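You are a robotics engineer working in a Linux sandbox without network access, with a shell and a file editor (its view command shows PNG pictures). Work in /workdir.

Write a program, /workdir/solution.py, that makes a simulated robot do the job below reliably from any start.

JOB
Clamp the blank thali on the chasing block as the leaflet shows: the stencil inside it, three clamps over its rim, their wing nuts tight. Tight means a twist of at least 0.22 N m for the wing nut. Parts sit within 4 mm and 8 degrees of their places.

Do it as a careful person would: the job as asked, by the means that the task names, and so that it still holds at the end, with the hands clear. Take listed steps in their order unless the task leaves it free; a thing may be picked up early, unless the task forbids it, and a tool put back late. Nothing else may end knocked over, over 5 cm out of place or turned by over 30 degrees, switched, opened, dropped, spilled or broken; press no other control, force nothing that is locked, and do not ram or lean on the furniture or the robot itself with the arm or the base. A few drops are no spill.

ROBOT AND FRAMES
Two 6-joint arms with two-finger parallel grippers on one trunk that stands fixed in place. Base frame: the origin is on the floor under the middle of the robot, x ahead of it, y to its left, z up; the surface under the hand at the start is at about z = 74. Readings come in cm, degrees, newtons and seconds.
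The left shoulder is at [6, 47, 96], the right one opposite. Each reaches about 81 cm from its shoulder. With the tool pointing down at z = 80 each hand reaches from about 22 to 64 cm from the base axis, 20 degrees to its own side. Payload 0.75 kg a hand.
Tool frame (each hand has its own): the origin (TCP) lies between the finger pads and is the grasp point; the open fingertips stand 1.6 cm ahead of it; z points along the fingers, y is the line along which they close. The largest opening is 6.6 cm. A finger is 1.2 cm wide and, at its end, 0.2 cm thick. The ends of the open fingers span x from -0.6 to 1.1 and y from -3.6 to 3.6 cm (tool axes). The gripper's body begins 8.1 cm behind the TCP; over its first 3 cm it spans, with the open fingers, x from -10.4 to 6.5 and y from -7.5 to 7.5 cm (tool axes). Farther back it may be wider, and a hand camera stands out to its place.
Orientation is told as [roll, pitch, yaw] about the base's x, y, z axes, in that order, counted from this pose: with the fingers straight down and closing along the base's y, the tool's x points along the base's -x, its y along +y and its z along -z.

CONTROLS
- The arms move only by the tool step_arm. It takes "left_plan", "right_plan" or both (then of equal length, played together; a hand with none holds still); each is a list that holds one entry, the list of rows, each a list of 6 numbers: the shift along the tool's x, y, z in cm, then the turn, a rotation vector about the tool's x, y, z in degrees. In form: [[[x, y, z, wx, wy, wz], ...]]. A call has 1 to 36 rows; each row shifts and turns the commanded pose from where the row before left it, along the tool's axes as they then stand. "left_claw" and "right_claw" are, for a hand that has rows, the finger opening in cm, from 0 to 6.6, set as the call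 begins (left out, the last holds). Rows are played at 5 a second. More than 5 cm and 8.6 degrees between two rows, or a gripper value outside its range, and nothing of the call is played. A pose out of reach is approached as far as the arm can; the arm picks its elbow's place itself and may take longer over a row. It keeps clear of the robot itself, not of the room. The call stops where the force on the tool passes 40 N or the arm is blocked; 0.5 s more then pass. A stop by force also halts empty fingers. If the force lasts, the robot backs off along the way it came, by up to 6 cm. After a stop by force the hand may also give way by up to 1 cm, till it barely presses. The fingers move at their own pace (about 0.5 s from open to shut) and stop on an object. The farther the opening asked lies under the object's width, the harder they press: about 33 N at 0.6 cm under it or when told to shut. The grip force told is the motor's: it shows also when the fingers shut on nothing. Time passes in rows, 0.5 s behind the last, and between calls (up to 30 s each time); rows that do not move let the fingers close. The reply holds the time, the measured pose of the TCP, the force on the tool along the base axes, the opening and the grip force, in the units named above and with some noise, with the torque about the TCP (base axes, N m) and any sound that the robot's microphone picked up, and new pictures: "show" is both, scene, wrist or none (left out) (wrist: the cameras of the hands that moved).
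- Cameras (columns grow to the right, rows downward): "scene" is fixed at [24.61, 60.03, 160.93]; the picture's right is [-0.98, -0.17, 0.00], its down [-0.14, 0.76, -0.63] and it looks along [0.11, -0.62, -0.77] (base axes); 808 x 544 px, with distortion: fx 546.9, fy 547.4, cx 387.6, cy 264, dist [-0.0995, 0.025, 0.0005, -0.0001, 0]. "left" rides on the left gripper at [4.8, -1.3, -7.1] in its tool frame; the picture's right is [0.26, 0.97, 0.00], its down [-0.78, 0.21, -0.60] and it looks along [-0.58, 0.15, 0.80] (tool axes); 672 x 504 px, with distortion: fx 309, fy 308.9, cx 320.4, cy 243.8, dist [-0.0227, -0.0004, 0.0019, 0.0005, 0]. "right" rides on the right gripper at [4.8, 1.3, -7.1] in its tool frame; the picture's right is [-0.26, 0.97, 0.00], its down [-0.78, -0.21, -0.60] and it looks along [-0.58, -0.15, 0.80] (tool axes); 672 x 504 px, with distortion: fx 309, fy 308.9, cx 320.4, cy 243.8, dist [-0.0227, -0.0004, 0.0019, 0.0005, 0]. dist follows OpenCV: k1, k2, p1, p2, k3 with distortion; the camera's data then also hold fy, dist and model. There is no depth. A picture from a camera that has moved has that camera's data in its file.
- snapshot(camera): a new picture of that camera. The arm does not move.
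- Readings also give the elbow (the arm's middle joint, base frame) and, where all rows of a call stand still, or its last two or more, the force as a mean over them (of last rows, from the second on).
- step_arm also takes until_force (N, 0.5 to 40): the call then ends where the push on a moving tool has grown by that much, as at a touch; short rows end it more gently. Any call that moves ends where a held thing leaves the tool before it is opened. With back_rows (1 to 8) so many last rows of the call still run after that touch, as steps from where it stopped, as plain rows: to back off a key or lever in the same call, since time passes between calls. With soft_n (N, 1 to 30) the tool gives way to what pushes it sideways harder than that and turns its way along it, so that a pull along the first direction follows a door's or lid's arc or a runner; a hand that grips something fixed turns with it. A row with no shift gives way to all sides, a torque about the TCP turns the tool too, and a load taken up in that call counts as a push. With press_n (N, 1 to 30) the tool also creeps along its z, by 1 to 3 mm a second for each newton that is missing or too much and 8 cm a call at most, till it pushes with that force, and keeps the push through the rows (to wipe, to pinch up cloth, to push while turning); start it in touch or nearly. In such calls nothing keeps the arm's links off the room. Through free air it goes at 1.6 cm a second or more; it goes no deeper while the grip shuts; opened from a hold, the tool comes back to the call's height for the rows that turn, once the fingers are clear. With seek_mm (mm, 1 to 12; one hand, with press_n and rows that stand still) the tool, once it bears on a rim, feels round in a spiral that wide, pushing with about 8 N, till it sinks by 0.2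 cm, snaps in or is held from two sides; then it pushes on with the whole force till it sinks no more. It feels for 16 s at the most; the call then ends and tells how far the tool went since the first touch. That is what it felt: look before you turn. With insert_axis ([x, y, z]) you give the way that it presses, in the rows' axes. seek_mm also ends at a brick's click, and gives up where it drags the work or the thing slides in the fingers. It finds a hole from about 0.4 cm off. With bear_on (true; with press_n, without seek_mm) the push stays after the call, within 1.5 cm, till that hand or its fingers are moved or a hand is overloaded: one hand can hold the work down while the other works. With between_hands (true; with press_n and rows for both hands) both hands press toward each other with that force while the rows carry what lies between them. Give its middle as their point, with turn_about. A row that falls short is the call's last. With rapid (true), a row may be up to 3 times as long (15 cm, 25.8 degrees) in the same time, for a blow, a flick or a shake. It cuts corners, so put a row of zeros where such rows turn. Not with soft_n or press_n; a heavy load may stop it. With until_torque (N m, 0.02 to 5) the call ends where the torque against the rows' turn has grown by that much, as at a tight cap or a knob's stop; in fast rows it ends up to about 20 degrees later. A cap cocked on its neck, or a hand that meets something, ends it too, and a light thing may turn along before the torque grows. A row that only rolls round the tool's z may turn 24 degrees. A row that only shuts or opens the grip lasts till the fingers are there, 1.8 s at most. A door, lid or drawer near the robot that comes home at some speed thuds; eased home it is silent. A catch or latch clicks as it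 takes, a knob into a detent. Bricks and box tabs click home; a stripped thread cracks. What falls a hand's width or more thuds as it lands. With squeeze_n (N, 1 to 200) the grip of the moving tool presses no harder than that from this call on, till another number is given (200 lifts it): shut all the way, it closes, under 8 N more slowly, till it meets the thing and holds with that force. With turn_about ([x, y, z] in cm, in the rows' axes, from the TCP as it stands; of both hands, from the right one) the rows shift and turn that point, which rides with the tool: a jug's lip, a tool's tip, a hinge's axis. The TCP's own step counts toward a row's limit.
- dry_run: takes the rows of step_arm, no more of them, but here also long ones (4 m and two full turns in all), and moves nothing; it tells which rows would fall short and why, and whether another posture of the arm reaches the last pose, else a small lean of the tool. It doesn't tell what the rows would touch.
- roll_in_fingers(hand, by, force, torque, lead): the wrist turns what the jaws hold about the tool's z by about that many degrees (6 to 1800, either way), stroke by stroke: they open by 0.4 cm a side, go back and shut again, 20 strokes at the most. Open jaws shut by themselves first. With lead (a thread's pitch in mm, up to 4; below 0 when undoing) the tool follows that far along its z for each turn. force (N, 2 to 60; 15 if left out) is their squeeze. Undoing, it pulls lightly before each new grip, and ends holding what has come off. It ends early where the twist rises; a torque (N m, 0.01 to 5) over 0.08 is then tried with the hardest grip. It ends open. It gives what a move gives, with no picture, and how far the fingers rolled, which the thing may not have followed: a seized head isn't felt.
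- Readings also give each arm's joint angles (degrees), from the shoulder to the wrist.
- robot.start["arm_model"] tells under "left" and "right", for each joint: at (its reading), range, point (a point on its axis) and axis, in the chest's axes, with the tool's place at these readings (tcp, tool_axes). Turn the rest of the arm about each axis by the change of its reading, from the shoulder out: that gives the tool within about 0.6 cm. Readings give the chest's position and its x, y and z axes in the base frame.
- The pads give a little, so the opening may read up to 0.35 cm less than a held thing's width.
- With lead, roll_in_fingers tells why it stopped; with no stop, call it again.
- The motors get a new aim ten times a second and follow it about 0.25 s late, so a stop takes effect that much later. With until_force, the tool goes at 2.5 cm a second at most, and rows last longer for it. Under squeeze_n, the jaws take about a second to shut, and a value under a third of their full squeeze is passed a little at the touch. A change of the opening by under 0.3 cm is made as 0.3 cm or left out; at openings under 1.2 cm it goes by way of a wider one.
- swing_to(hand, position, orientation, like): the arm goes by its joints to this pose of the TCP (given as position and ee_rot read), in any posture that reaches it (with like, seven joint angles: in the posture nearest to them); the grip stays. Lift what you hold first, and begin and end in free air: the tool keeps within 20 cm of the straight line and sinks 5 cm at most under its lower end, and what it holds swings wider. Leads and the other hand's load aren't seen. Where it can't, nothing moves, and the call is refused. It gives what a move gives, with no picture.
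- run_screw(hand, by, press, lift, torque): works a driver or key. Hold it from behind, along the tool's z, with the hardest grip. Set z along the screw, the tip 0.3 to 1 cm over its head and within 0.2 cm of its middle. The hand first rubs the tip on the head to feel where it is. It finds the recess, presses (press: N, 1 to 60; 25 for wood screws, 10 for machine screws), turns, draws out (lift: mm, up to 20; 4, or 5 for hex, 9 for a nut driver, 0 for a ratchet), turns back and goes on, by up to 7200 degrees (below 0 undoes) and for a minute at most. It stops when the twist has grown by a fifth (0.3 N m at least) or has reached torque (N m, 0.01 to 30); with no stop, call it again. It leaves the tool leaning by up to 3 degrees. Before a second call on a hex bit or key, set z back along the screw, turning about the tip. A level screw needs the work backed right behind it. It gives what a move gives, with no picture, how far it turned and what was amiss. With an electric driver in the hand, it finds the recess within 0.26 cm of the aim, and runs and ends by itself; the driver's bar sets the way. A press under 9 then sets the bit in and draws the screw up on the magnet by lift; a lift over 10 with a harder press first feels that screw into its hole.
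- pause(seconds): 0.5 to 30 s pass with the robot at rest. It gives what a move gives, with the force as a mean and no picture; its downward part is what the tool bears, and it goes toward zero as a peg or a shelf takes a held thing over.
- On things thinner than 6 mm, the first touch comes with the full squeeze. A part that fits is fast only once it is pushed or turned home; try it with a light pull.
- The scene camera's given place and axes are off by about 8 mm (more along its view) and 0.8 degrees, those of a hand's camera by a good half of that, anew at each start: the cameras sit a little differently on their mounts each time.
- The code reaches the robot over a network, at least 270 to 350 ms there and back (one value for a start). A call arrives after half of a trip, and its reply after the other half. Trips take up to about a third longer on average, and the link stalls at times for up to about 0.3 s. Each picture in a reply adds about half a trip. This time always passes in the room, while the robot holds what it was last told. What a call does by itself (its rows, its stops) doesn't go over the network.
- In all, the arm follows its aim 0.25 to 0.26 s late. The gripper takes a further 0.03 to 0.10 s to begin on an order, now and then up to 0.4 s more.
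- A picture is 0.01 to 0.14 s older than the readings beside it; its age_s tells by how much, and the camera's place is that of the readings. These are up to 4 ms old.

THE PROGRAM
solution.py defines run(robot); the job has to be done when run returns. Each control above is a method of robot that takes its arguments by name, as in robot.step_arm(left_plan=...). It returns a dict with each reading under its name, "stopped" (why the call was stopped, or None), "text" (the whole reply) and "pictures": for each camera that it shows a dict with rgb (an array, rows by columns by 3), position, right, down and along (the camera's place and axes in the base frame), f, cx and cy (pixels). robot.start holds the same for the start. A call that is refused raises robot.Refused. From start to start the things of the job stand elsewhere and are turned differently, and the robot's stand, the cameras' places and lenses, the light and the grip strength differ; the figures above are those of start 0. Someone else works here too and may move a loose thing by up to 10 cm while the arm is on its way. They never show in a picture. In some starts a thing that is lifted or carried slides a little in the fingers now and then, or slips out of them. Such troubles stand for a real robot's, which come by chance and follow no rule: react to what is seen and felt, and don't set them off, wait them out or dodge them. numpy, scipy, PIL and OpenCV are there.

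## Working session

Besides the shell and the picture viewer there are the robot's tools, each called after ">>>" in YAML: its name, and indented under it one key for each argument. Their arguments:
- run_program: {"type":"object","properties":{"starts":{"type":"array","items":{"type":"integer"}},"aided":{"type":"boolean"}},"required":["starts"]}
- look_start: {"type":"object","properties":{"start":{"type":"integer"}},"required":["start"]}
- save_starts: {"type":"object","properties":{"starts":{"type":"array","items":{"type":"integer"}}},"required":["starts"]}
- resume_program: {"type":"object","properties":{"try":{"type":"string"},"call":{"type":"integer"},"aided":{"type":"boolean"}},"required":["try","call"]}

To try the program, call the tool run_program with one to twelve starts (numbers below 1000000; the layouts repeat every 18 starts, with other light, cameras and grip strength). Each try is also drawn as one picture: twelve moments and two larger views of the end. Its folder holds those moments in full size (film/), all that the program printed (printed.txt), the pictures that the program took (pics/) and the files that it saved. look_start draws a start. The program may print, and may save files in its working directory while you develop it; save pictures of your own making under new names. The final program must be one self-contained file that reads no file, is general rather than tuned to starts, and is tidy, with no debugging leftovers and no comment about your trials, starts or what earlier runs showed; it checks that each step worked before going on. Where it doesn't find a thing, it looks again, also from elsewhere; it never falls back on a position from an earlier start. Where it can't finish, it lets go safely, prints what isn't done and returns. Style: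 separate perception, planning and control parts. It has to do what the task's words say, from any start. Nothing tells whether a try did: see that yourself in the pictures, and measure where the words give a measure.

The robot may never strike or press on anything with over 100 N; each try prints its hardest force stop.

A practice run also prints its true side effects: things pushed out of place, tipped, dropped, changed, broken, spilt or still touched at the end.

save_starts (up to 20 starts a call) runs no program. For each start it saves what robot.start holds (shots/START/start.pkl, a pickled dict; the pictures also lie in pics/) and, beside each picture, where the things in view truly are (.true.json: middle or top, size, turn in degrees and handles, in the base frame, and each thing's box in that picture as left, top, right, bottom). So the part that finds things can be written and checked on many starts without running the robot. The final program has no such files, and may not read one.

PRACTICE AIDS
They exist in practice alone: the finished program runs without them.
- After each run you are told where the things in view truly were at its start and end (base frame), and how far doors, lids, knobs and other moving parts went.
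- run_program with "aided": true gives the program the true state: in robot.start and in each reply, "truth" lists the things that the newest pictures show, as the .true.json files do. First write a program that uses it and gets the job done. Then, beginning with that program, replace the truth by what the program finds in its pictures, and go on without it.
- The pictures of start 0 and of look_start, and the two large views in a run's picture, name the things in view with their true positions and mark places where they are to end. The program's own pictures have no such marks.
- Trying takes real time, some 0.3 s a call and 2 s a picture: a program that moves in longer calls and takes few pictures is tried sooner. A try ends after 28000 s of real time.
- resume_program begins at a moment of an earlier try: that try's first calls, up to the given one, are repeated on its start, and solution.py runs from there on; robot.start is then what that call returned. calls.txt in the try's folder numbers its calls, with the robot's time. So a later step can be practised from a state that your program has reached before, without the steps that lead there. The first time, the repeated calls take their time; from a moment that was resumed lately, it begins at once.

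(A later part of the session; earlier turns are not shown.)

```bash
cd /workdir && cat src/e_finding.py src/f_planning.py
```

```text
# ======================================================================================
# Perception: finding the things on the table
# ======================================================================================

def colour_cast(views):
    """How far a camera's picture of the felt is from the felt's known tone."""
    tones = np.concatenate([v.tones[::3, ::3].reshape(-1, 3) + v.cast for v in views])
    return np.median(tones[FELT.likeness(tones) > .3], 0) - (*FELT.hue, 4.5)


class TableMap:
    """The table from above: how well each spot has shown a colour, over several views."""
    CELL = .25

    def __init__(self, views, height, others):
        self.x, self.y = np.meshgrid(np.arange(15, 80, self.CELL), np.arange(-66, 60, self.CELL), indexing='ij')
        self.height = height
        points = np.stack([self.x, self.y, np.full(self.x.shape, height)], -1)
        self.samples = []
        for view in views:
            seen = apply(inv(view.pose), points)
            row, column, shown = view.cells(view.pixels(seen))
            for shape, pose in others:
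                shown &= view.silhouette(shape, pose, 2)[row, column] == 0
            steep = (view.pose[2, 3] - height) / norm(seen, axis=-1)
            self.samples.append((view.tones[row, column], shown * (seen[..., 2] > 1) * steep ** 4))

    def likeness(self, colour):
        weight = sum(w for _, w in self.samples)
        return sum(colour.likeness(tones) * w for tones, w in self.samples) / (weight + .05)

    def peaks(self, colour, radius, count, surround=1.):
        """Best places and scores for a blob of this colour and size."""
        likeness = self.likeness(colour)
        x, y = np.meshgrid(*[span(2 * radius, self.CELL)] * 2)
        inner, outer = np.hypot(x, y) < radius, np.abs(np.hypot(x, y) - 1.75 * radius) < .25 * radius
        score = cv2.filter2D(likeness, -1, inner / inner.sum() - surround * outer / outer.sum())
        found = []
        for _ in range(count):
            i = np.unravel_index(score.argmax(), score.shape)
            found.append((np.array([self.x[i], self.y[i], self.height]), score[i]))
            score[np.hypot(self.x - self.x[i], self.y - self.y[i]) < 1.9 * radius] = -1
        return found


def find_board(views, block):
    """The board's pose: the felt's outline first, then its edges in all views."""
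    others = [(BLOCK, block)]
    table = TableMap(views, block[2, 3], others)
    felt = cv2.morphologyEx((table.likeness(FELT) > .5).astype(np.uint8), cv2.MORPH_OPEN, np.ones((4, 4))) > 0
    felt &= np.hypot(table.x - block[0, 3], table.y - block[1, 3]) < 52
    (x, y), (a, b), angle = cv2.minAreaRect(np.c_[table.x[felt], table.y[felt]].astype(np.float32))
    guess = shift(x, y, block[2, 3]) @ rot('z', wrap(angle + 90 * (a > b), 180))
    return best(fit(views, BOARD, guess, reaches, ((2, 2, .02), (.02, .02, 3)), others)
                for reaches in ((16, 10, 6, 4, 3), (6, 4, 3)))


class Templates:
    """A small part's look from every side, for finding its pose without a guess."""
    SCALE, DISTANCE, HALF = 8, 16., 42

    def __init__(self, shape):
        k = np.arange(190) + .5
        sides = spot(rot('z', 137.508 * k) @ rot('y', arccos(1 - 2 * k / len(k))), UP)
        backdrop = np.c_[np.stack(grid(span(3.6, .2), span(3.6, .2)), -1), np.full(37 * 37, self.DISTANCE)]
        rolls = rot('z', np.arange(0, 360, 12))
        records = []
        for M in shift(z=self.DISTANCE) @ swing(sides, -UP) @ shift(*-shape.middle):
            inside = backdrop[shape.hides(spot(inv(M)), apply(inv(M), 2 * backdrop))]
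            poses = rolls @ shift(*-inside[:, :2].mean(0)) @ M
            points, tangents = shape.edges(spot(inv(M)))
            some = np.linspace(0, len(points) - 1, 64).astype(int)
            at, ahead = (self.flat(apply(poses, p[some])) for p in (points, points + .05 * tangents))
            body = inside[np.linspace(0, len(inside) - 1, 32).astype(int)] - (*inside[:, :2].mean(0), 0)
            records.append((poses, self.index(at) + edge_direction(ahead - at) * (2 * self.HALF + 1) ** 2,
                            self.index(self.flat(apply(rolls, body))), np.full(len(rolls), .04 * len(inside))))
        self.poses, self.edges, self.bodies, self.areas = map(np.concatenate, zip(*records))

    def flat(self, points):
        return points[..., :2] / points[..., 2:] * self.DISTANCE * self.SCALE

    def index(self, at):
        at = at.round().astype(np.int32) + self.HALF
        return at[..., 1] * (2 * self.HALF + 1) + at[..., 0]

    def guesses(self, view, place, colour):
        """Poses and scores for a part whose blob has its middle at the place."""
        axes = view.pose @ swing(UP, spot(inv(view.pose), place))
        distance = norm(place - spot(view.pose))
        x, y = np.meshgrid(*[np.arange(-self.HALF, self.HALF + 1) / self.SCALE] * 2)
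        at = view.project(apply(axes, np.stack([x, y, np.full(x.shape, distance)], -1)))
        shown = view.cells(at)[2]
        patch, tones = (cv2.remap(image, at.astype(np.float32), None, cv2.INTER_LINEAR, borderMode=cv2.BORDER_REPLICATE)
                        for image in (view.image, view.tones))
        edges, blob = (edge_maps(patch, 2) * shown).ravel(), colour.likeness(tones) * shown
        area = blob[np.hypot(x, y) < 3.2].sum() / self.SCALE ** 2
        steps = np.stack(grid(span(6, 2), span(6, 2)), -1)
        scores = []
        for offset in self.index(steps) - self.index(np.zeros(2)):
            shared = blob.ravel()[self.bodies + offset].mean(1) * self.areas
            scores.append(edges[self.edges + offset].mean(1) + .5 * shared / (self.areas + area - shared))
        moves = steps[np.argmax(scores, 0)] / self.SCALE
        return axes @ shift(*moves.T, distance - self.DISTANCE) @ self.poses, np.max(scores, 0)


templates_of = cache(Templates)


def blob_middle(views, place, colour):
    """The point that the views' blobs of this colour, near the place, agree on."""
    A, b = .03 * np.eye(3), .03 * place
    for view in views:
        likeness = colour.likeness(view.tones) * (view.hidden == 0)
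        scale = view.focal[0] / norm(place - spot(view.pose))
        likeness = cv2.morphologyEx(likeness, cv2.MORPH_OPEN, np.ones((int(.4 * scale) + 1,) * 2))
        rows, columns = np.nonzero(likeness > .3)
        at = view.project(place[None])[0]
        for _ in range(5):
            w = likeness[rows, columns] * (np.hypot(columns - at[0], rows - at[1]) < 3.2 * scale)
            at = (np.array([columns @ w, rows @ w]) + at) / (w.sum() + 1)
        ray = unit(view.pose[:3, :3] @ np.r_[(at - view.centre) / view.focal, 1])
        across = np.eye(3) - np.outer(ray, ray)
        A, b = A + across, b + across @ spot(view.pose)
    return np.linalg.solve(A, b)


def coverage(views, shape, pose, colour):
    """The share of the shape's outline that shows its colour."""
    inside = [colour.likeness(v.tones[(v.silhouette(shape, pose) > 0) & (v.hidden == 0)]) for v in views]
    return sum(x.sum() for x in inside) / (sum(len(x) for x in inside) + 20)


def gap_under(shape, pose, others):
    return min(other.distance(apply(inv(place) @ pose, shape.points)).min() for other, place in others)


def grounded(shape, pose, others):
    """The pose raised or lowered a little, so that the part touches what it lies on."""
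    return shift(z=-np.clip(gap_under(shape, pose, others), -.3, .3)) @ pose


def plausibility(views, kind, pose, others):
    """Near one if a part in this pose shows its colour and rests on something."""
    gap = gap_under(kind.shape, pose, others)
    return min(1., .4 + coverage(views, kind.shape, pose, kind.colour)) / (1 + 4 * max(abs(gap) - .25, 0) ** 2)


def small_part_in(views, kind, place, others):
    """A clamp's or nut's pose, from two or more close views of the place."""
    def ranked(guesses, reaches, slack, hiding):
        fits = [fit(views, kind.shape, guess, reaches, slack, hiding) for guess in guesses]
        for f in fits:
            f.quality *= plausibility(views, kind, f.pose, others)
        order = np.array([f.quality for f in fits])
        return distinct(np.array([f.pose for f in fits]), order, 4, kind.shape, .3), best(fits)

    place = blob_middle(views, place, kind.colour)
    near = [(shape, pose) for shape, pose in others if shape.distance(spot(inv(pose), place)[None])[0] < 6]
    templates = templates_of(kind.shape)
    guesses = [distinct(*templates.guesses(view, place, kind.colour), 12, kind.shape, .6) for view in views[-3:]]
    rough, _ = ranked(np.concatenate(guesses), (10, 6, 4), (.8, 15), ())
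    rough, _ = ranked([pose @ T for pose in rough[:3] for T in (np.eye(4), *kind.lookalikes)], (10, 6, 4), (.8, 15), near)
    return ranked(rough, (6, 4, 3, 2, 2), (.5, 10), near)[1]


def disc_in(views, kind, place, others):
    """The pose of the thali or the stencil, which lies about flat near the place."""
    turns = np.arange(0, LEAF_PITCH, 3) if kind is STENCILS else [0]
    x, y, z, turn = grid(span(2.4, .3), span(2.4, .3), span(1.2, 1.2) - 1, turns)
    poses = shift(*place) @ shift(x, y, z) @ rot('z', turn)
    guesses = np.concatenate([search(view, kind.shape, poses, 3, .6) for view in views[-2:]])
    found = best(fit(views, kind.shape, guess, (12, 8, 5, 3, 2, 2), (1, 5), others) for guess in guesses)
    found.quality *= min(1., .4 + coverage(views, kind.shape, found.pose, kind.colour))
    return found


def held_part_in(view, kind, tool, grip):
    """The pose of a part in the fingers, where it may have slid or swung from the known grip."""
    def fitted(guess):
        return fit([view], kind.shape, guess, (6, 4, 3, 2, 2), ((.3, .15, .3), (4, 6, 4)), about=tool @ PADS)

    kept = fitted(tool @ grip)
    if kept.quality > .68:
        return kept
    x, z, pitch, lean = grid(span(.8, .2), span(.8, .2), span(40 if kind.small else 16, 4), span(12, 4))
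    grips = PADS @ shift(x, 0, z) @ rot('y', pitch) @ rot('x', lean) @ inv(PADS) @ grip
    moved = best(map(fitted, search(view, kind.shape, tool @ grips, 8, .25)))
    return moved if moved.quality > kept.quality + .03 else kept


def nut_in(view, stud, guess, others):
    """The pose of a nut on its stud, which may have turned any way from the guess."""
    def fitted(turn):
        pose = shift(*spot(stud)[:2], guess[2, 3]) @ rot('z', yaw(guess) + turn)
        return fit([view], NUT, pose, (9, 6, 4, 3, 2), ((.12, .12, .3), (3, 3, 20)), others)

    found = fitted(0)
    return found if found.quality > .66 else best(map(fitted, span(75, 15)))


def held_block(start, holds, tools):
    """Where the block has got to, told by the two hands that hold it."""
    tip = (FINGER_MIDDLE, 0, FINGER_TIP - .5)
    was, now = spot(start @ np.array(holds), tip), spot(np.array(tools), tip)
    turn = bearing(now[1] - now[0]) - bearing(was[1] - was[0])
    return shift(*now.mean(0)[:2]) @ rot('z', turn) @ shift(*-was.mean(0)[:2]) @ start


@dataclass(eq=False)
class Part:
    kind: Kind
    pose: np.ndarray
    stud: int = None
    tight: bool = False

    @property
    def middle(self):
        return spot(self.pose, self.kind.shape.middle)

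    @property
    def down(self):
        """Whether a mounted nut has come close to its clamp."""
        return self.pose[2, 3] < CLAMP_TOP + .3


@dataclass(eq=False)
class Load:
    """A part in the fingers: its pose in the tool's frame, its width there, the opening that frees it,
    and the tool's pose when it was taken."""
    kind: Kind
    pose: np.ndarray
    width: float
    opening: float
    origin: np.ndarray = None

    def fills(self, gap):
        return gap > .08 and abs(gap + .1 - self.width) < .45


class Scene:
    """What is known of the table. Loose parts have poses in the base frame, mounted ones in the block's."""

    def __init__(self, calibration):
        self.calibration, self.board, self.home = calibration, None, None
        self.loose, self.mounted = [], []

    @property
    def block(self):
        return self.calibration.block()

    @property
    def turned(self):
        return yaw(inv(self.home) @ self.block)

    def on_block(self, kind):
        return [part for part in self.mounted if part.kind is kind]

    def nut_on(self, stud):
        return next((nut for nut in self.on_block(NUTS) if nut.stud == stud), None)

    def free_studs(self, kind):
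        taken = [part.stud for part in self.on_block(kind)]
        return [stud for stud in (range(3) if kind.small else [None]) if stud not in taken]

    def missing(self, kind):
        return kind.count - sum(part.kind is kind for part in self.loose + self.mounted)

    def enter(self, kind, pose, block):
        """Count a part as mounted if it sits right on a free seat of the block, or else as loose."""
        pose = inv(block) @ pose
        for stud in self.free_studs(kind):
            if kind.sits(stud, pose):
                self.mounted.append(Part(kind, pose, stud))
                return True
        self.loose.append(Part(kind, self.block @ pose))
        return False

    def work(self, but=None):
        """The block and what it carries, as (shape, pose) things."""
        return [(BLOCK, self.block)] + [(p.kind.shape, self.block @ p.pose) for p in self.mounted if p is not but]

    def table(self, but=None):
        return [(TABLE, self.board), (BOARD, self.board)] + [(p.kind.shape, p.pose) for p in self.loose if p is not but]

    def solids(self, but=None):
        return self.work(but) + self.table(but)

    def bounds(self):
        return [(ROOM, np.eye(4)), (UNSEEN, np.eye(4)) if self.board is None else (LEAFLET_ZONE, self.board)]

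    def hazards(self):
        """What to stay clear of on the way, wherever the loose parts may have got to."""
        return self.bounds() + ([] if self.board is None else [(CLUTTER, self.board), *self.solids()])

    def candidates(self, views, kind):
        """Likely places of further parts of a kind, on the table or on the block; the best first."""
        known = [(p.kind.shape, p.pose) for p in self.loose]
        beside = TableMap(views, self.board[2, 3] + (.6 if kind.small else .8), known + self.work())
        upon = TableMap(views, self.block[2, 3] + 5.8, known + self.work()[1 + len(self.mounted[:2]):])
        places = beside.peaks(kind.colour, kind.radius, 10, 1 if kind.small else .3)
        places += [(place, .8 * score) for place, score in upon.peaks(kind.colour, kind.radius, 10, 1 if kind.small else .3)
                   if norm((place - spot(self.block))[:2]) < BLOCK_RADIUS]
        return [place for place, score in sorted(places, key=lambda p: -p[1])
                if score > .12 and place[0] > 17.5 and spot(inv(self.board), place)[0] < 19]
# ======================================================================================
# Planning: room, postures and paths
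# ======================================================================================

JOINT_LOW = np.array([-120, -60, 35, -165, 18, -168])
JOINT_HIGH = np.array([120, 64, 160, 165, 119, 168])
JOINT_EASE = np.array([10, 8, 16, 30, 22, 20])


def strain(arm, tools, start=0., haste=0.):
    """Zero for an easy posture, growing toward the joints' limits, infinite beyond them.
    With haste, each degree of travel from the start counts that much."""
    q = inverse(arm.side, tools)
    margin = np.minimum(q - arm.offsets - JOINT_LOW, JOINT_HIGH + arm.offsets - q) / JOINT_EASE
    cramp = np.where((margin > 0).all(-1), (np.maximum(1 - margin, 0) ** 2).sum(-1), np.inf)
    return cramp + haste * norm(q - start, axis=-1)


def clearance(things, tools, balls):
    """The least room left round the balls, for each of the tool's poses."""
    points = apply(tools, balls[..., :3])
    room = np.min([shape.distance(apply(inv(pose), points.reshape(-1, 3))) for shape, pose in things], 0)
    return (room.reshape(points.shape[:-1]) - balls[..., 3]).min(-1)


def cheapest(costs, penalty, batch=150):
    """Index and total of the least cost plus penalty; the penalty is slow to work out, and never negative."""
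    order = np.argsort(costs)[:np.isfinite(costs).sum()]
    choice, least = None, np.inf
    for start in range(0, len(order), batch):
        some = order[start:start + batch]
        if costs[some[0]] >= least:
            break
        totals = costs[some] + penalty(some)
        if totals.min() < least:
            choice, least = some[totals.argmin()], totals.min()
    return choice, least


def crowding(room, wish):
    return np.where(room > 0, np.maximum(1 - room / wish, 0) ** 2, np.inf)


def viewpoint(arm, things, target, distance, slant=0., unlike=()):
    """A tool pose whose camera sees the target between the open fingers, from about so far off the vertical."""
    sight = unit(spot(inv(arm.mount), (.9, 0, FINGER_TIP)))
    heading, lean, roll, scale = grid(np.arange(0, 360, 30), np.arange(0, 61, 12), np.arange(0, 360, 20), (1, 1.25))
    cameras = (shift(*target) @ rot('z', heading) @ rot('y', 180 + lean) @ rot('z', roll)
               @ shift(z=-distance * scale) @ swing(sight, UP))
    tools = cameras @ inv(arm.mount)
    costs = strain(arm, tools, arm.joints, 1 / 150) + ((lean - slant) / 25) ** 2 + 3 * (scale - 1)
    for eye in unlike:
        costs += 4 * np.maximum(1 - arccos(unit(spot(cameras) - target) @ unit(eye - target)) / 45, 0)
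    balls = hand_balls(arm.side, OPEN)
    choice, _ = cheapest(costs, lambda i: crowding(clearance(things, tools[i], balls) - 1.2, 2))
    if choice is None:
        raise Trouble('no place to look from')
    return tools[choice]


def paced(side, path, speed):
    """Resample a joint path into rows that start and end gently, at up to so many cm a row."""
    steps = untwist(inv(forward(side, path[:-1])) @ forward(side, path[1:]))
    length = np.maximum(norm(steps[:, :3], axis=1) / speed, norm(steps[:, 3:], axis=1) / 6.5)
    length = np.r_[0, np.cumsum(length + 1e-6)]
    n = int(length[-1]) + 3
    pace = np.minimum(np.minimum(np.arange(1, n + 1) / 2, np.arange(n, 0, -1) ** 1.5 / 6), 1)
    return np.stack([np.interp(np.cumsum(pace) / pace.sum() * length[-1], length, joint) for joint in path.T], 1)


def detours(start, goal, t):
    """Joint paths: the direct one, ones with the shoulder raised, and ever wider random ones."""
    raised = np.multiply.outer((2, 4, 6, 9, 12, 16, 21, 28), [[0, -1, 0, 0, 0, 0]] * 2)
    noise = np.random.default_rng(0).normal(size=(200, 2, 6)) * (.5, .4, .7, .3, .5, .5) - (0, .5, 0, 0, 0, 0)
    first, last = np.r_[raised, np.linspace(2, 26, len(noise))[:, None, None] * noise].swapaxes(0, 1)[:, :, None]
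    across, arch = np.clip((t - .12) / .76, 0, 1), np.minimum(np.minimum(t, 1 - t) / .2, 1)
    paths = np.r_[[start + (goal - start) * t], start + (goal - start) * across + arch * (first + (last - first) * across)]
    low, high = np.min([start, goal, JOINT_LOW], 0) - 1, np.max([start, goal, JOINT_HIGH], 0) + 1
    return paths[((paths > low) & (paths < high)).all((1, 2))]


def route(side, start, goal, things, balls):
    """A short, low joint path that keeps off the things, or at least no nearer to them than its ends."""
    t = np.linspace(0, 1, 51)[:, None]
    wishes = []
    for thing in things:
        ends = clearance([thing], forward(side, np.array([start, goal])), balls) - .15
        wishes.append(np.minimum(1.5, (ends + 10 * np.maximum(np.c_[t, 1 - t] - .06, 0)).min(1)))
    paths = detours(start, goal, t)
    tools = forward(side, paths)
    effort = norm(np.diff(paths, axis=1), axis=2).sum(1) / 4 + np.maximum(tools[..., 2, 3].max(1) - 90, 0)
    choice, least = None, .6
    for k in np.argsort(effort):
        lack = 0
        for thing, wish in zip(things, wishes):
            if lack < least:
                lack = max(lack, (wish - clearance([thing], tools[k], balls)).max())
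        if lack < least:
            choice, least = paths[k], lack
        if least <= 0:
            break
    if choice is None:
        raise Trouble('no free way there')
    return choice


def straight(side, start, goal, n):
    """Joint angles at n even steps along the straight line between two tool poses."""
    return inverse(side, start @ twist(np.arange(1, n + 1)[:, None] / n * untwist(inv(start) @ goal)))
```

```bash
cd /workdir && cat src/g_tasks.py src/h_control.py
```

```text
# ======================================================================================
# Planning: grasps, seats, and strokes that turn the block or a nut
# ======================================================================================

STANDOFF, HANDLE_GAP, HANDLE_RANGE = 5., 3.2, 72
FORK_GAP, FORK_PLAY, FORK_END, FORK_LIFT = 3., 55, 125, 2.5


def lean_of(tools):
    return 180 - tilt(tools)


def withdrawn(tools, distance):
    """Tool poses moved as nearly upward as they can without the fingers crossing what is between them."""
    across = tools[..., :3, 1]
    return frame(np.eye(3), distance * unit(UP - across * across[..., 2:])) @ tools


def pad_margin(points):
    """How far inside the pads' outline points lie, seen along the line on which the fingers close."""
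    back = FINGER_TIP - points[..., 2]
    return np.minimum(back, .484 + .2 * back - np.abs(points[..., 0] - FINGER_MIDDLE))


@dataclass
class Grasps:
    """Candidates: the part's pose in the tool's frame, its width there, the opening and the cost."""
    grips: np.ndarray
    widths: np.ndarray
    openings: np.ndarray
    costs: np.ndarray

    @classmethod
    def of(cls, load):
        return cls(load.pose, load.width, load.opening, 0.)[None]

    def __getitem__(self, i):
        return Grasps(*(np.asarray(values)[i] for values in (self.grips, self.widths, self.openings, self.costs)))


def pinch_grasps(arm, part, pinch, things):
    """The grasps of one pinch that the arm can reach, raised as far as the ground demands."""
    pairs = apply(part.pose, np.array(pinch.pairs, float))
    across = pairs[:, 1] - pairs[:, 0]
    k, pitch, lean, flip, slide, depth, spare = grid(range(len(pairs)), np.arange(0, 360, 6), pinch.leans, (0, 180),
                                                     pinch.slides, pinch.depths, pinch.spares)
    tools = (frame(swing(np.eye(3)[1], across)[:, :3, :3], pairs.mean(1))[k] @ rot('y', pitch) @ rot('x', lean)
             @ rot('z', flip) @ shift(slide - FINGER_MIDDLE, 0, depth - FINGER_TIP))
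    costs = pinch.flaw + (lean / 24) ** 2 + .8 * (spare < 1) + (lean_of(tools) / 65) ** 2
    costs += strain(arm, tools) + strain(arm, withdrawn(tools, STANDOFF))
    keep = np.isfinite(costs) & (lean_of(tools) < 58)
    pairs, tools, costs, widths = pairs[k][keep], tools[keep], costs[keep], norm(across, axis=1)[k][keep]
    openings = np.minimum(OPEN, widths + spare[keep])
    tips = np.concatenate([finger_balls(gap, (0,)) for gap in (widths, openings)], 1)
    for _ in range(5):
        tools = shift(z=np.clip(-clearance(things, tools, tips), 0, .25)) @ tools
    costs += 2 * crowding(pad_margin(apply(inv(tools), pairs)) + .12, .75).sum(-1)
    points = apply(inv(tools) @ part.pose, part.kind.shape.points)
    beyond = np.abs(points[..., 1]) - widths[:, None] / 2 - .1 * (FINGER_TIP - points[..., 2])
    costs[((pad_margin(points) > 0) & (beyond > .2) & (beyond < 3)).any(1)] = np.inf
    costs += 3 * (1 - arm.share_shown(points[:, ::5], widths.mean() if len(widths) else 0)) ** 2
    keep = np.isfinite(costs)
    room = clearance(things, shift(z=.35) @ tools[keep], hand_balls(arm.side, openings[keep]))
    return inv(tools[keep]) @ part.pose, widths[keep], openings[keep], costs[keep] + 2 * crowding(room - .08, .27)


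def grasps_of(arm, part, things, failures):
    """All grasps of a part. Those like one that failed cost more."""
    grasps = Grasps(*map(np.concatenate, zip(*[pinch_grasps(arm, part, p, things) for p in part.kind.pinches])))
    grasps = grasps[np.isfinite(grasps.costs)]
    for failed in failures if len(grasps.costs) else ():
        change = untwist(inv(failed) @ part.pose @ inv(grasps.grips))
        grasps.costs += np.maximum(1 - norm(change[:, :3], axis=1) / 6 - norm(change[:, 3:], axis=1) / 40, 0)
    return grasps


@dataclass
class Transfer:
    """A part's way from where it lies to its seat, or to a handier rest if it has no seat yet."""
    cost: float = np.inf
    arm: object = None
    part: Part = None
    grasp: Grasps = None
    target: np.ndarray = None
    turn: float = 0.
    seated: bool = False
    stud: int = None


def cheapest_release(arm, part, grasps, targets, extras, turns, scene, height, steepest):
    """The best grasp and target. Each target holds once the block has made its turn."""
    holds = inv(grasps.grips)
    i, j = np.nonzero(arccos(-holds[:, :3, 2] @ targets[:, 2, :3].T) < steepest)
    likely = np.argsort(grasps.costs[i] + extras[j])[:80000]
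    i, j = i[likely], j[likely]
    tools = (scene.block @ rot('z', turns) @ targets)[j] @ holds[i]
    costs = grasps.costs[i] + extras[j] + strain(arm, shift(z=height) @ tools)
    costs += strain(arm, tools, inverse(arm.side, part.pose @ holds)[i], 1 / 400)

    def penalty(some):
        balls = hand_balls(arm.side, grasps.openings[i[some]])
        unturned = scene.block @ targets[j[some]] @ holds[i[some]]
        room = np.minimum(clearance(scene.bounds() + scene.table(part), tools[some], balls),
                          clearance(scene.work(part), unturned, balls))
        return 1.5 * crowding(room - .05, .5)

    choice, cost = cheapest(costs, penalty)
    return (None, 0, cost) if choice is None else (grasps[i[choice]], j[choice], cost)


def turn_cost(scene, turns):
    """Turning gets dearer as nuts take the bare studs away."""
    away = np.abs(wrap(scene.turned + turns))
    return (.4 + np.abs(turns) / 200 + 2 * len(scene.on_block(NUTS)) ** 2) * (turns != 0) + away / 400


def seat_choices(arms, scene, kind):
    """The studs, turns of the block and their costs for the next part. The first nut goes on the stud
    that is hardest to reach, while the other two can still serve as handles."""
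    studs = scene.free_studs(kind)
    if kind is not NUTS:
        studs, turns = grid(studs, span(180 if kind.small else 0, 15))
        return studs, turns, turn_cost(scene, turns)
    stud = max(studs, key=lambda k: min(norm(spot(scene.home @ STUDS[k]) - place) for place in SHOULDER.values()))
    turns = np.r_[0, span(HANDLE_RANGE, 12) - scene.turned]
    costs = np.min([fork_costs(arm, scene.block @ rot('z', turns), stud).min(1) for arm in arms], 0)
    return np.full(len(turns), stud), turns, turn_cost(scene, turns) + costs


def plan_mount(arm, part, grasps, scene, studs, turns, extras):
    """The best way to seat a part, on one of these studs with the block turned so far."""
    kind = part.kind
    eye = spot(inv(grasps.grips) @ arm.mount) - spot(inv(grasps.grips), (0, 0, 1))
    awkward = (lean_of(inv(grasps.grips)) / 60) ** 2 + (np.maximum(arccos(unit(eye)[:, 2]) - 45, 0) / 25) ** 2
    grasps = replace(grasps, costs=grasps.costs + awkward)[np.abs(grasps.grips[:, 1, 2]) < .5]
    k, seats = map(np.array, zip(*[(k, seat) for k, stud in enumerate(studs) for seat in kind.seats(stud)]))
    grasp, j, cost = cheapest_release(arm, part, grasps, seats, extras[k], turns[k], scene, kind.entry, 100)
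    return Transfer(cost, arm, part, grasp, seats[j], turns[k[j]], True, studs[k[j]])


def free_spot(arm, part, scene):
    """An empty patch of the felt where the arm has room to lean."""
    x, y = grid(span(11, 1), span(31, 1))
    places = apply(scene.board, np.c_[x, y, 0 * x])
    rack = Shape().solid(corners(*RACK, (0, RACK_HEIGHT)))
    things = scene.bounds() + scene.work() + scene.table(part)[2:] + [(rack, scene.board)]
    room = clearance(things, shift(*places.T), np.array([(0, 0, .5, part.kind.radius + 1.5)]))
    pegs = np.hypot(x + 10, np.maximum(14 - y, 0)) < 4
    reach = norm((places - SHOULDER[arm.side])[:, :2], axis=1)
    return places[np.argmin(3 * crowding(room + 9, 14) + 9 * pegs + ((reach - 46) / 14) ** 2 + (36 / places[:, 0]) ** 2)]


def plan_rest(arm, part, grasps, scene):
    """The best way to lay a part down so that it is easier to seat: upright, or else facing the shoulder."""
    kind, place = part.kind, free_spot(arm, part, scene)
    ups = unit(np.array([*kind.rests, part.pose[2, :3]]))
    k, wobble, turn = grid(range(len(ups)), span(15, 15) * kind.small, np.arange(0, 360, 15))
    poses = rot('z', turn) @ swing(ups, UP)[k] @ rot('x', wobble * (k == 0))
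    poses = shift(*place) @ shift(z=.1 - apply(poses, kind.shape.vertices)[..., 2].min(1)) @ poses
    facing = np.abs(wrap(bearing(poses[:, :2, 2]) - bearing(SHOULDER[arm.side] - place)))
    extras = 4.5 + np.abs(wobble) / 30 + np.where(tilt(poses) < 50, 0, (tilt(poses) / 80) ** 4 + facing / 60)
    targets = inv(scene.block) @ poses
    grasp, j, cost = cheapest_release(arm, part, grasps, targets, extras, 0 * extras, scene, STANDOFF, 55)
    return Transfer(cost, arm, part, grasp, targets[j])


def plan_transfer(arms, parts, scene, failures, rests):
    """The cheapest next move for any of these loose parts, by either hand."""
    plans = [Transfer()]
    for part in parts:
        studs, turns, extras = seat_choices(arms, scene, part.kind)
        for arm in arms:
            grasps = grasps_of(arm, part, scene.bounds() + scene.solids(part), failures)
            if len(grasps.costs):
                plans.append(plan_mount(arm, part, grasps, scene, studs, turns, extras - extras.min()))
                if plans[-1].cost > 4 + grasps.costs.min():
                    plans.append(plan_rest(arm, part, grasps, scene))
                    plans[-1].cost += rests
    return min(plans, key=lambda plan: plan.cost)


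def square_to(tools, wings):
    """The tools rolled the least way that lets the fingers straddle wings of this direction."""
    return tools @ rot('z', wrap(bearing(np.einsum('...ji,j->...i', tools[..., :3, :3], wings)), 180))


def rolled_to(arm, tool, angle):
    return tool @ rot('z', angle - inverse(arm.side, tool)[5])


def handle_holds(scene, stud):
    """Ways to hold the block by a stud's top, or by the body of its nut: tool poses in the block's frame."""
    nut = scene.nut_on(stud)
    heading, lean, flip = grid(np.arange(0, 360, 15), np.arange(0, 41 if nut else 51, 8), (0, 180))
    tools = STUDS[stud] @ rot('z', heading) @ rot('y', lean) @ DOWN
    if nut:
        tools = square_to(tools, nut.pose[:3, 0])
    tools = shift(z=nut.pose[2, 3] + .9 if nut else STUD_TOP - .6) @ tools @ rot('z', flip)
    costs = (lean / 45) ** 2 + (1.5 + 6 * tools[:, 2, 1] ** 2 if nut else 0)
    return tools @ shift(-FINGER_MIDDLE, 0, .5 - FINGER_TIP), costs


def plan_stroke(arms, scene, turn):
    """How far both hands can carry the block round in one go, and how they hold it (in its frame)."""
    steps = np.linspace(0, turn, int(abs(turn) / 5) + 2)[:25]
    blocks = (scene.block @ rot('z', steps))[:, None]
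    options = {}
    for stud in range(3):
        holds, costs = handle_holds(scene, stud)
        for arm in arms:
            along = strain(arm, blocks @ holds) + strain(arm, withdrawn(blocks @ holds, STANDOFF)) + costs
            along = np.maximum.accumulate(along)
            some = np.isfinite(along[1])
            if some.any():
                room = clearance(scene.solids(scene.nut_on(stud))[1:], scene.block @ holds[some], hand_balls(arm.side, HANDLE_GAP))
                along[:, some] += crowding(room + .3, .5)
                options[arm, stud] = holds, along
    ways = [(options[left][1][n].min() + options[right][1][n].min() - .05 * abs(steps[n]) - (steps[n] == turn), n, left, right)
            for n in range(1, len(steps)) for left in options for right in options
            if left[0] is arms[0] and right[0] is arms[1] and left[1] != right[1]]
    for cost, n, left, right in sorted(ways, key=lambda way: way[0]):
        (holds, costs), (others, other_costs) = options[left], options[right]
        pairs = [(*cheapest(other_costs[n] + costs[n, i], lambda some: crowding(clearance(
            [(HAND, holds[i])], others[some], hand_balls(arms[1].side, OPEN)) - 1, 3)), i) for i in np.argsort(costs[n])[:8]]
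        j, total, i = min(pairs, key=lambda pair: pair[1])
        if np.isfinite(total):
            return steps[n], [(left[1], holds[i]), (right[1], others[j])]
    raise Trouble('the hands cannot turn the block')


FORK_LEANS, FORK_HEADINGS = grid(np.arange(0, 37, 3), np.arange(0, 360, 20))
FORK_ATTITUDES = rot('z', FORK_HEADINGS) @ rot('y', FORK_LEANS) @ DOWN


def fork_tools(block, stud, attitude):
    """The tool's pose with the fingers on both sides of a nut's wings."""
    return frame(np.eye(3), spot(block @ STUDS[stud], (0, 0, CLAMP_TOP + 1.45))) @ attitude @ shift(z=.5 - FINGER_TIP)


def fork_costs(arm, blocks, stud):
    """The cost of turning a nut, for each pose of the block and each attitude of the tool."""
    tools = fork_tools(blocks[:, None], stud, FORK_ATTITUDES)
    tools = forward(arm.side, inverse(arm.side, tools) * (1, 1, 1, 1, 1, 0))
    return strain(arm, tools) + strain(arm, shift(z=STANDOFF) @ tools) + (FORK_LEANS / 14) ** 2


def plan_fork(arms, scene, nut):
    """Which hand runs a nut down, the block's turn for that, and the tool's attitude."""
    turns = np.r_[0, span(HANDLE_RANGE, 12) - scene.turned]
    costs = np.array([fork_costs(arm, scene.block @ rot('z', turns), nut.stud) for arm in arms])
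    costs += 2 * turn_cost(scene, turns)[:, None]

    def hemmed(index):
        hand, i, k = np.unravel_index(index, costs.shape)
        turn = scene.block @ rot('z', turns[i]) @ inv(scene.block)
        tool = fork_tools(turn @ scene.block, nut.stud, FORK_ATTITUDES[k])
        sweep = rolled_to(arms[hand], tool, span(FORK_END, 25))
        things = scene.bounds() + [(shape, turn @ pose) for shape, pose in scene.work(nut)[1:]]
        return crowding(clearance(things, sweep, hand_balls(arms[hand].side, FORK_GAP)[8:]).min() + .2, .6)

    choice, _ = cheapest(costs.ravel(), lambda some: np.array([hemmed(index) for index in some]), 10)
    if choice is None:
        raise Trouble('no hand can turn that nut')
    hand, i, k = np.unravel_index(choice, costs.shape)
    return arms[hand], turns[i], FORK_ATTITUDES[k]
# ======================================================================================
# Control
# ======================================================================================

class Friction:
    """How far each joint rests from its command: a bias less a half width in its direction of travel."""

    def __init__(self):
        self.state = np.array([[0, .2], [.5, 1.], [.1, .4], [0, .2], [0, .3], [0, .3]])
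        self.doubt = np.tile(np.diag([.4, .25]) ** 2, (6, 1, 1))

    def lag(self, direction):
        return self.state[:, 0] - direction * self.state[:, 1]

    def learn(self, lag, direction, travel):
        self.doubt += np.diag([.06 ** 2 + min(travel / 60, .4) ** 2, .03 ** 2])
        for j in np.flatnonzero(direction):
            h = np.array([1, -direction[j]])
            gain = self.doubt[j] @ h / (h @ self.doubt[j] @ h + .16 ** 2)
            self.state[j] += gain * np.clip(lag[j] - h @ self.state[j], -1, 1)
            self.doubt[j] -= np.outer(gain, h @ self.doubt[j])
        self.state[:, 1] = np.clip(self.state[:, 1], .03, 2)


class Arm:
    """One arm's readings and command. Paths and poses are true ones, with the joint errors taken out."""
    LEAST_STEP = np.array([.04, .04, .06, .1, .1, .3])

    def __init__(self, side, reply, calibration):
        self.side, self.calibration, self.friction = side, calibration, Friction()
        self.read(reply)
        self.aim, self.lens, self.cast, self.load = self.readings, self.picture, 0., None
        calibration.mount[side] = inv(self.tool) @ picture_pose(self.picture)

    def read(self, reply):
        turn = Rotation.from_euler('xyz', reply[self.side + '_ee_rot'], degrees=True).as_matrix()
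        self.readings = inverse(self.side, frame(turn @ DOWN[:3, :3], reply[self.side + '_position']))
        self.gap = reply[self.side + '_finger_gap']
        self.torque = np.array(reply[self.side + '_torque'])
        self.picture = (reply.get('pictures') or {}).get(self.side)

    @property
    def offsets(self):
        return self.calibration.offsets(self.side)

    @property
    def mount(self):
        return self.calibration.camera_on_tool(self.side)

    @property
    def joints(self):
        return self.readings + self.offsets

    @property
    def tool(self):
        return forward(self.side, self.joints)

    def view_of(self, picture, readings, gap):
        view = View(picture, self.calibration.camera(self.side, readings), self.cast)
        view.hidden = view.silhouette(finger_shape(gap), view.pose @ inv(self.calibration.mount[self.side]), 4)
        return view

    def share_shown(self, points, gap):
        """The share of some points in the tool's frame that the camera sees past the fingers."""
        view = self.view_of(self.lens, self.readings, gap)
        return view.cells(view.pixels(apply(inv(self.mount), points)))[2].mean(-1)

    @property
    def twisting(self):
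        """The torque against a clockwise roll of the tool."""
        return -self.torque @ self.tool[:3, 2]

    def aims(self, path):
        """Commands that make the joints follow the path in spite of friction, and their last directions."""
        at, aim, direction, aims = self.readings, self.aim, np.zeros(6), []
        for goal in path - self.offsets:
            moving = np.abs(goal - at) > self.LEAST_STEP
            direction = np.where(moving, np.sign(goal - at), direction)
            at = np.where(moving, goal, at)
            aim = np.where(moving, goal - self.friction.lag(direction), aim)
            aims.append(aim)
        return np.array(aims), direction

    def rows(self, aims):
        poses = forward(self.side, np.r_[[self.aim], aims])
        return untwist(inv(poses[:-1]) @ poses[1:]).round(5)


def row_load(rows):
    """Each row's size as a share of the largest one allowed."""
    roll_only = (rows[:, :5] == 0).all(1)
    return np.maximum(norm(rows[:, :3], axis=1) / 4.8, norm(rows[:, 3:], axis=1) / np.where(roll_only, 23, 8.3))


class Rig:
    """Both arms, moved through step_arm."""

    def __init__(self, robot):
        self.robot, self.calibration = robot, Calibration()
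        self.arms = {side: Arm(side, robot.start, self.calibration) for side in SIDES}

    def command(self, aims, claws=None, look=False, **options):
        """Play joint commands ({arm: rows of angles}); tell why the robot stopped short, if it did."""
        loads = np.max([row_load(arm.rows(a)) for arm, a in aims.items()], 0)
        marks = np.concatenate([k + np.linspace(0, 1, int(load * 1.05) + 2)[1:] if load > 1 else [k + 1]
                                for k, load in enumerate(loads)] + [[len(loads)]] * look)
        aims = {arm: np.stack([np.interp(marks, np.arange(len(a) + 1), joint) for joint in np.r_[[arm.aim], a].T], 1)
                for arm, a in aims.items()}
        options.update({arm.side + '_claw': float(np.clip(gap, 0, OPEN)) for arm, gap in (claws or {}).items()})
        for start in range(0, len(marks), 36):
            part = {arm: a[start:start + 36] for arm, a in aims.items()}
            plans = {arm.side + '_plan': [arm.rows(a).tolist()] for arm, a in part.items()}
            show = 'wrist' if look and start + 36 >= len(marks) else 'none'
            try:
                reply = self.robot.step_arm(show=show, **plans, **options)
            except self.robot.Refused as refusal:
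                raise Trouble(f'move refused: {refusal}')
            stop = reply['stopped'] or next((line for line in reply['text'].splitlines() if 'out of reach' in line), None)
            for arm in self.arms.values():
                arm.read(reply)
            for arm, a in part.items():
                arm.aim = arm.readings if stop else a[-1]
            if stop:
                return stop
        return None

    def follow(self, paths, free=True, **options):
        """Move along joint paths ({arm: path}). Moves in free air teach the friction model."""
        plans = {arm: arm.aims(path) for arm, path in paths.items()}
        before = {arm: arm.readings for arm in paths}
        stop = self.command({arm: aims for arm, (aims, _) in plans.items()}, **options)
        if free and not stop:
            for arm, (_, direction) in plans.items():
                arm.friction.learn(arm.readings - arm.aim, direction, norm((arm.readings - before[arm])[:5]))
        return stop

    def line(self, arm, goal, speed=1., **options):
        x = untwist(inv(arm.tool) @ goal)
        n = int(max(norm(x[:3]) / speed, norm(x[3:]) / 5)) + 1
        path = straight(arm.side, arm.tool, goal, n)
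        if path[:, 2].min() < 25 or np.abs(np.diff(np.r_[[arm.joints], path], axis=0)).max() > 40:
            raise Trouble('the arm cannot go straight there')
        return self.follow({arm: path}, **options)

    def settle(self, arm, goal, within=.08, height=.15, tries=7):
        """Correct the tool's pose in free air till it is close enough."""
        for _ in range(tries):
            miss = spot(goal) - spot(arm.tool)
            if norm(miss[:2]) < within and abs(miss[2]) < height and norm(untwist(inv(arm.tool) @ goal)[3:]) < 1.2:
                return
            if self.line(arm, goal):
                return

    def nudge(self, arm, goal):
        """Correct what is left of an error where the fingers may be in touch, without pressing deeper."""
        miss = spot(goal) - spot(arm.tool)
        if norm(miss) > .12:
            self.line(arm, shift(*np.clip(.7 * miss, -.2, .2)) @ goal, free=False)

    def roll(self, arm, degrees, pace, **options):
        """Turn the last joint alone, by so many degrees a row."""
        steps = np.linspace(0, degrees, int(abs(degrees) / pace) + 2)[1:]
        return self.command({arm: arm.aim + np.outer(steps, np.eye(6)[5])}, **options)

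    def relax(self, arms):
        """Take the strain out of arms that have been pushing, so that they stay put when they let go."""
        aims = {arm: np.linspace(arm.aim, arm.readings - arm.friction.lag(0), 4)[1:] for arm in arms}
        return self.command(aims)

    def hold(self, arms, rows=1, **options):
        return self.command({arm: np.tile(arm.aim, (rows, 1)) for arm in arms}, **options)

    def view(self, arm):
        """The arm's newest picture, taken now if its last move brought none."""
        if arm.picture is None:
            self.hold([arm], look=True)
        return arm.view_of(arm.picture, arm.readings, arm.gap)
```

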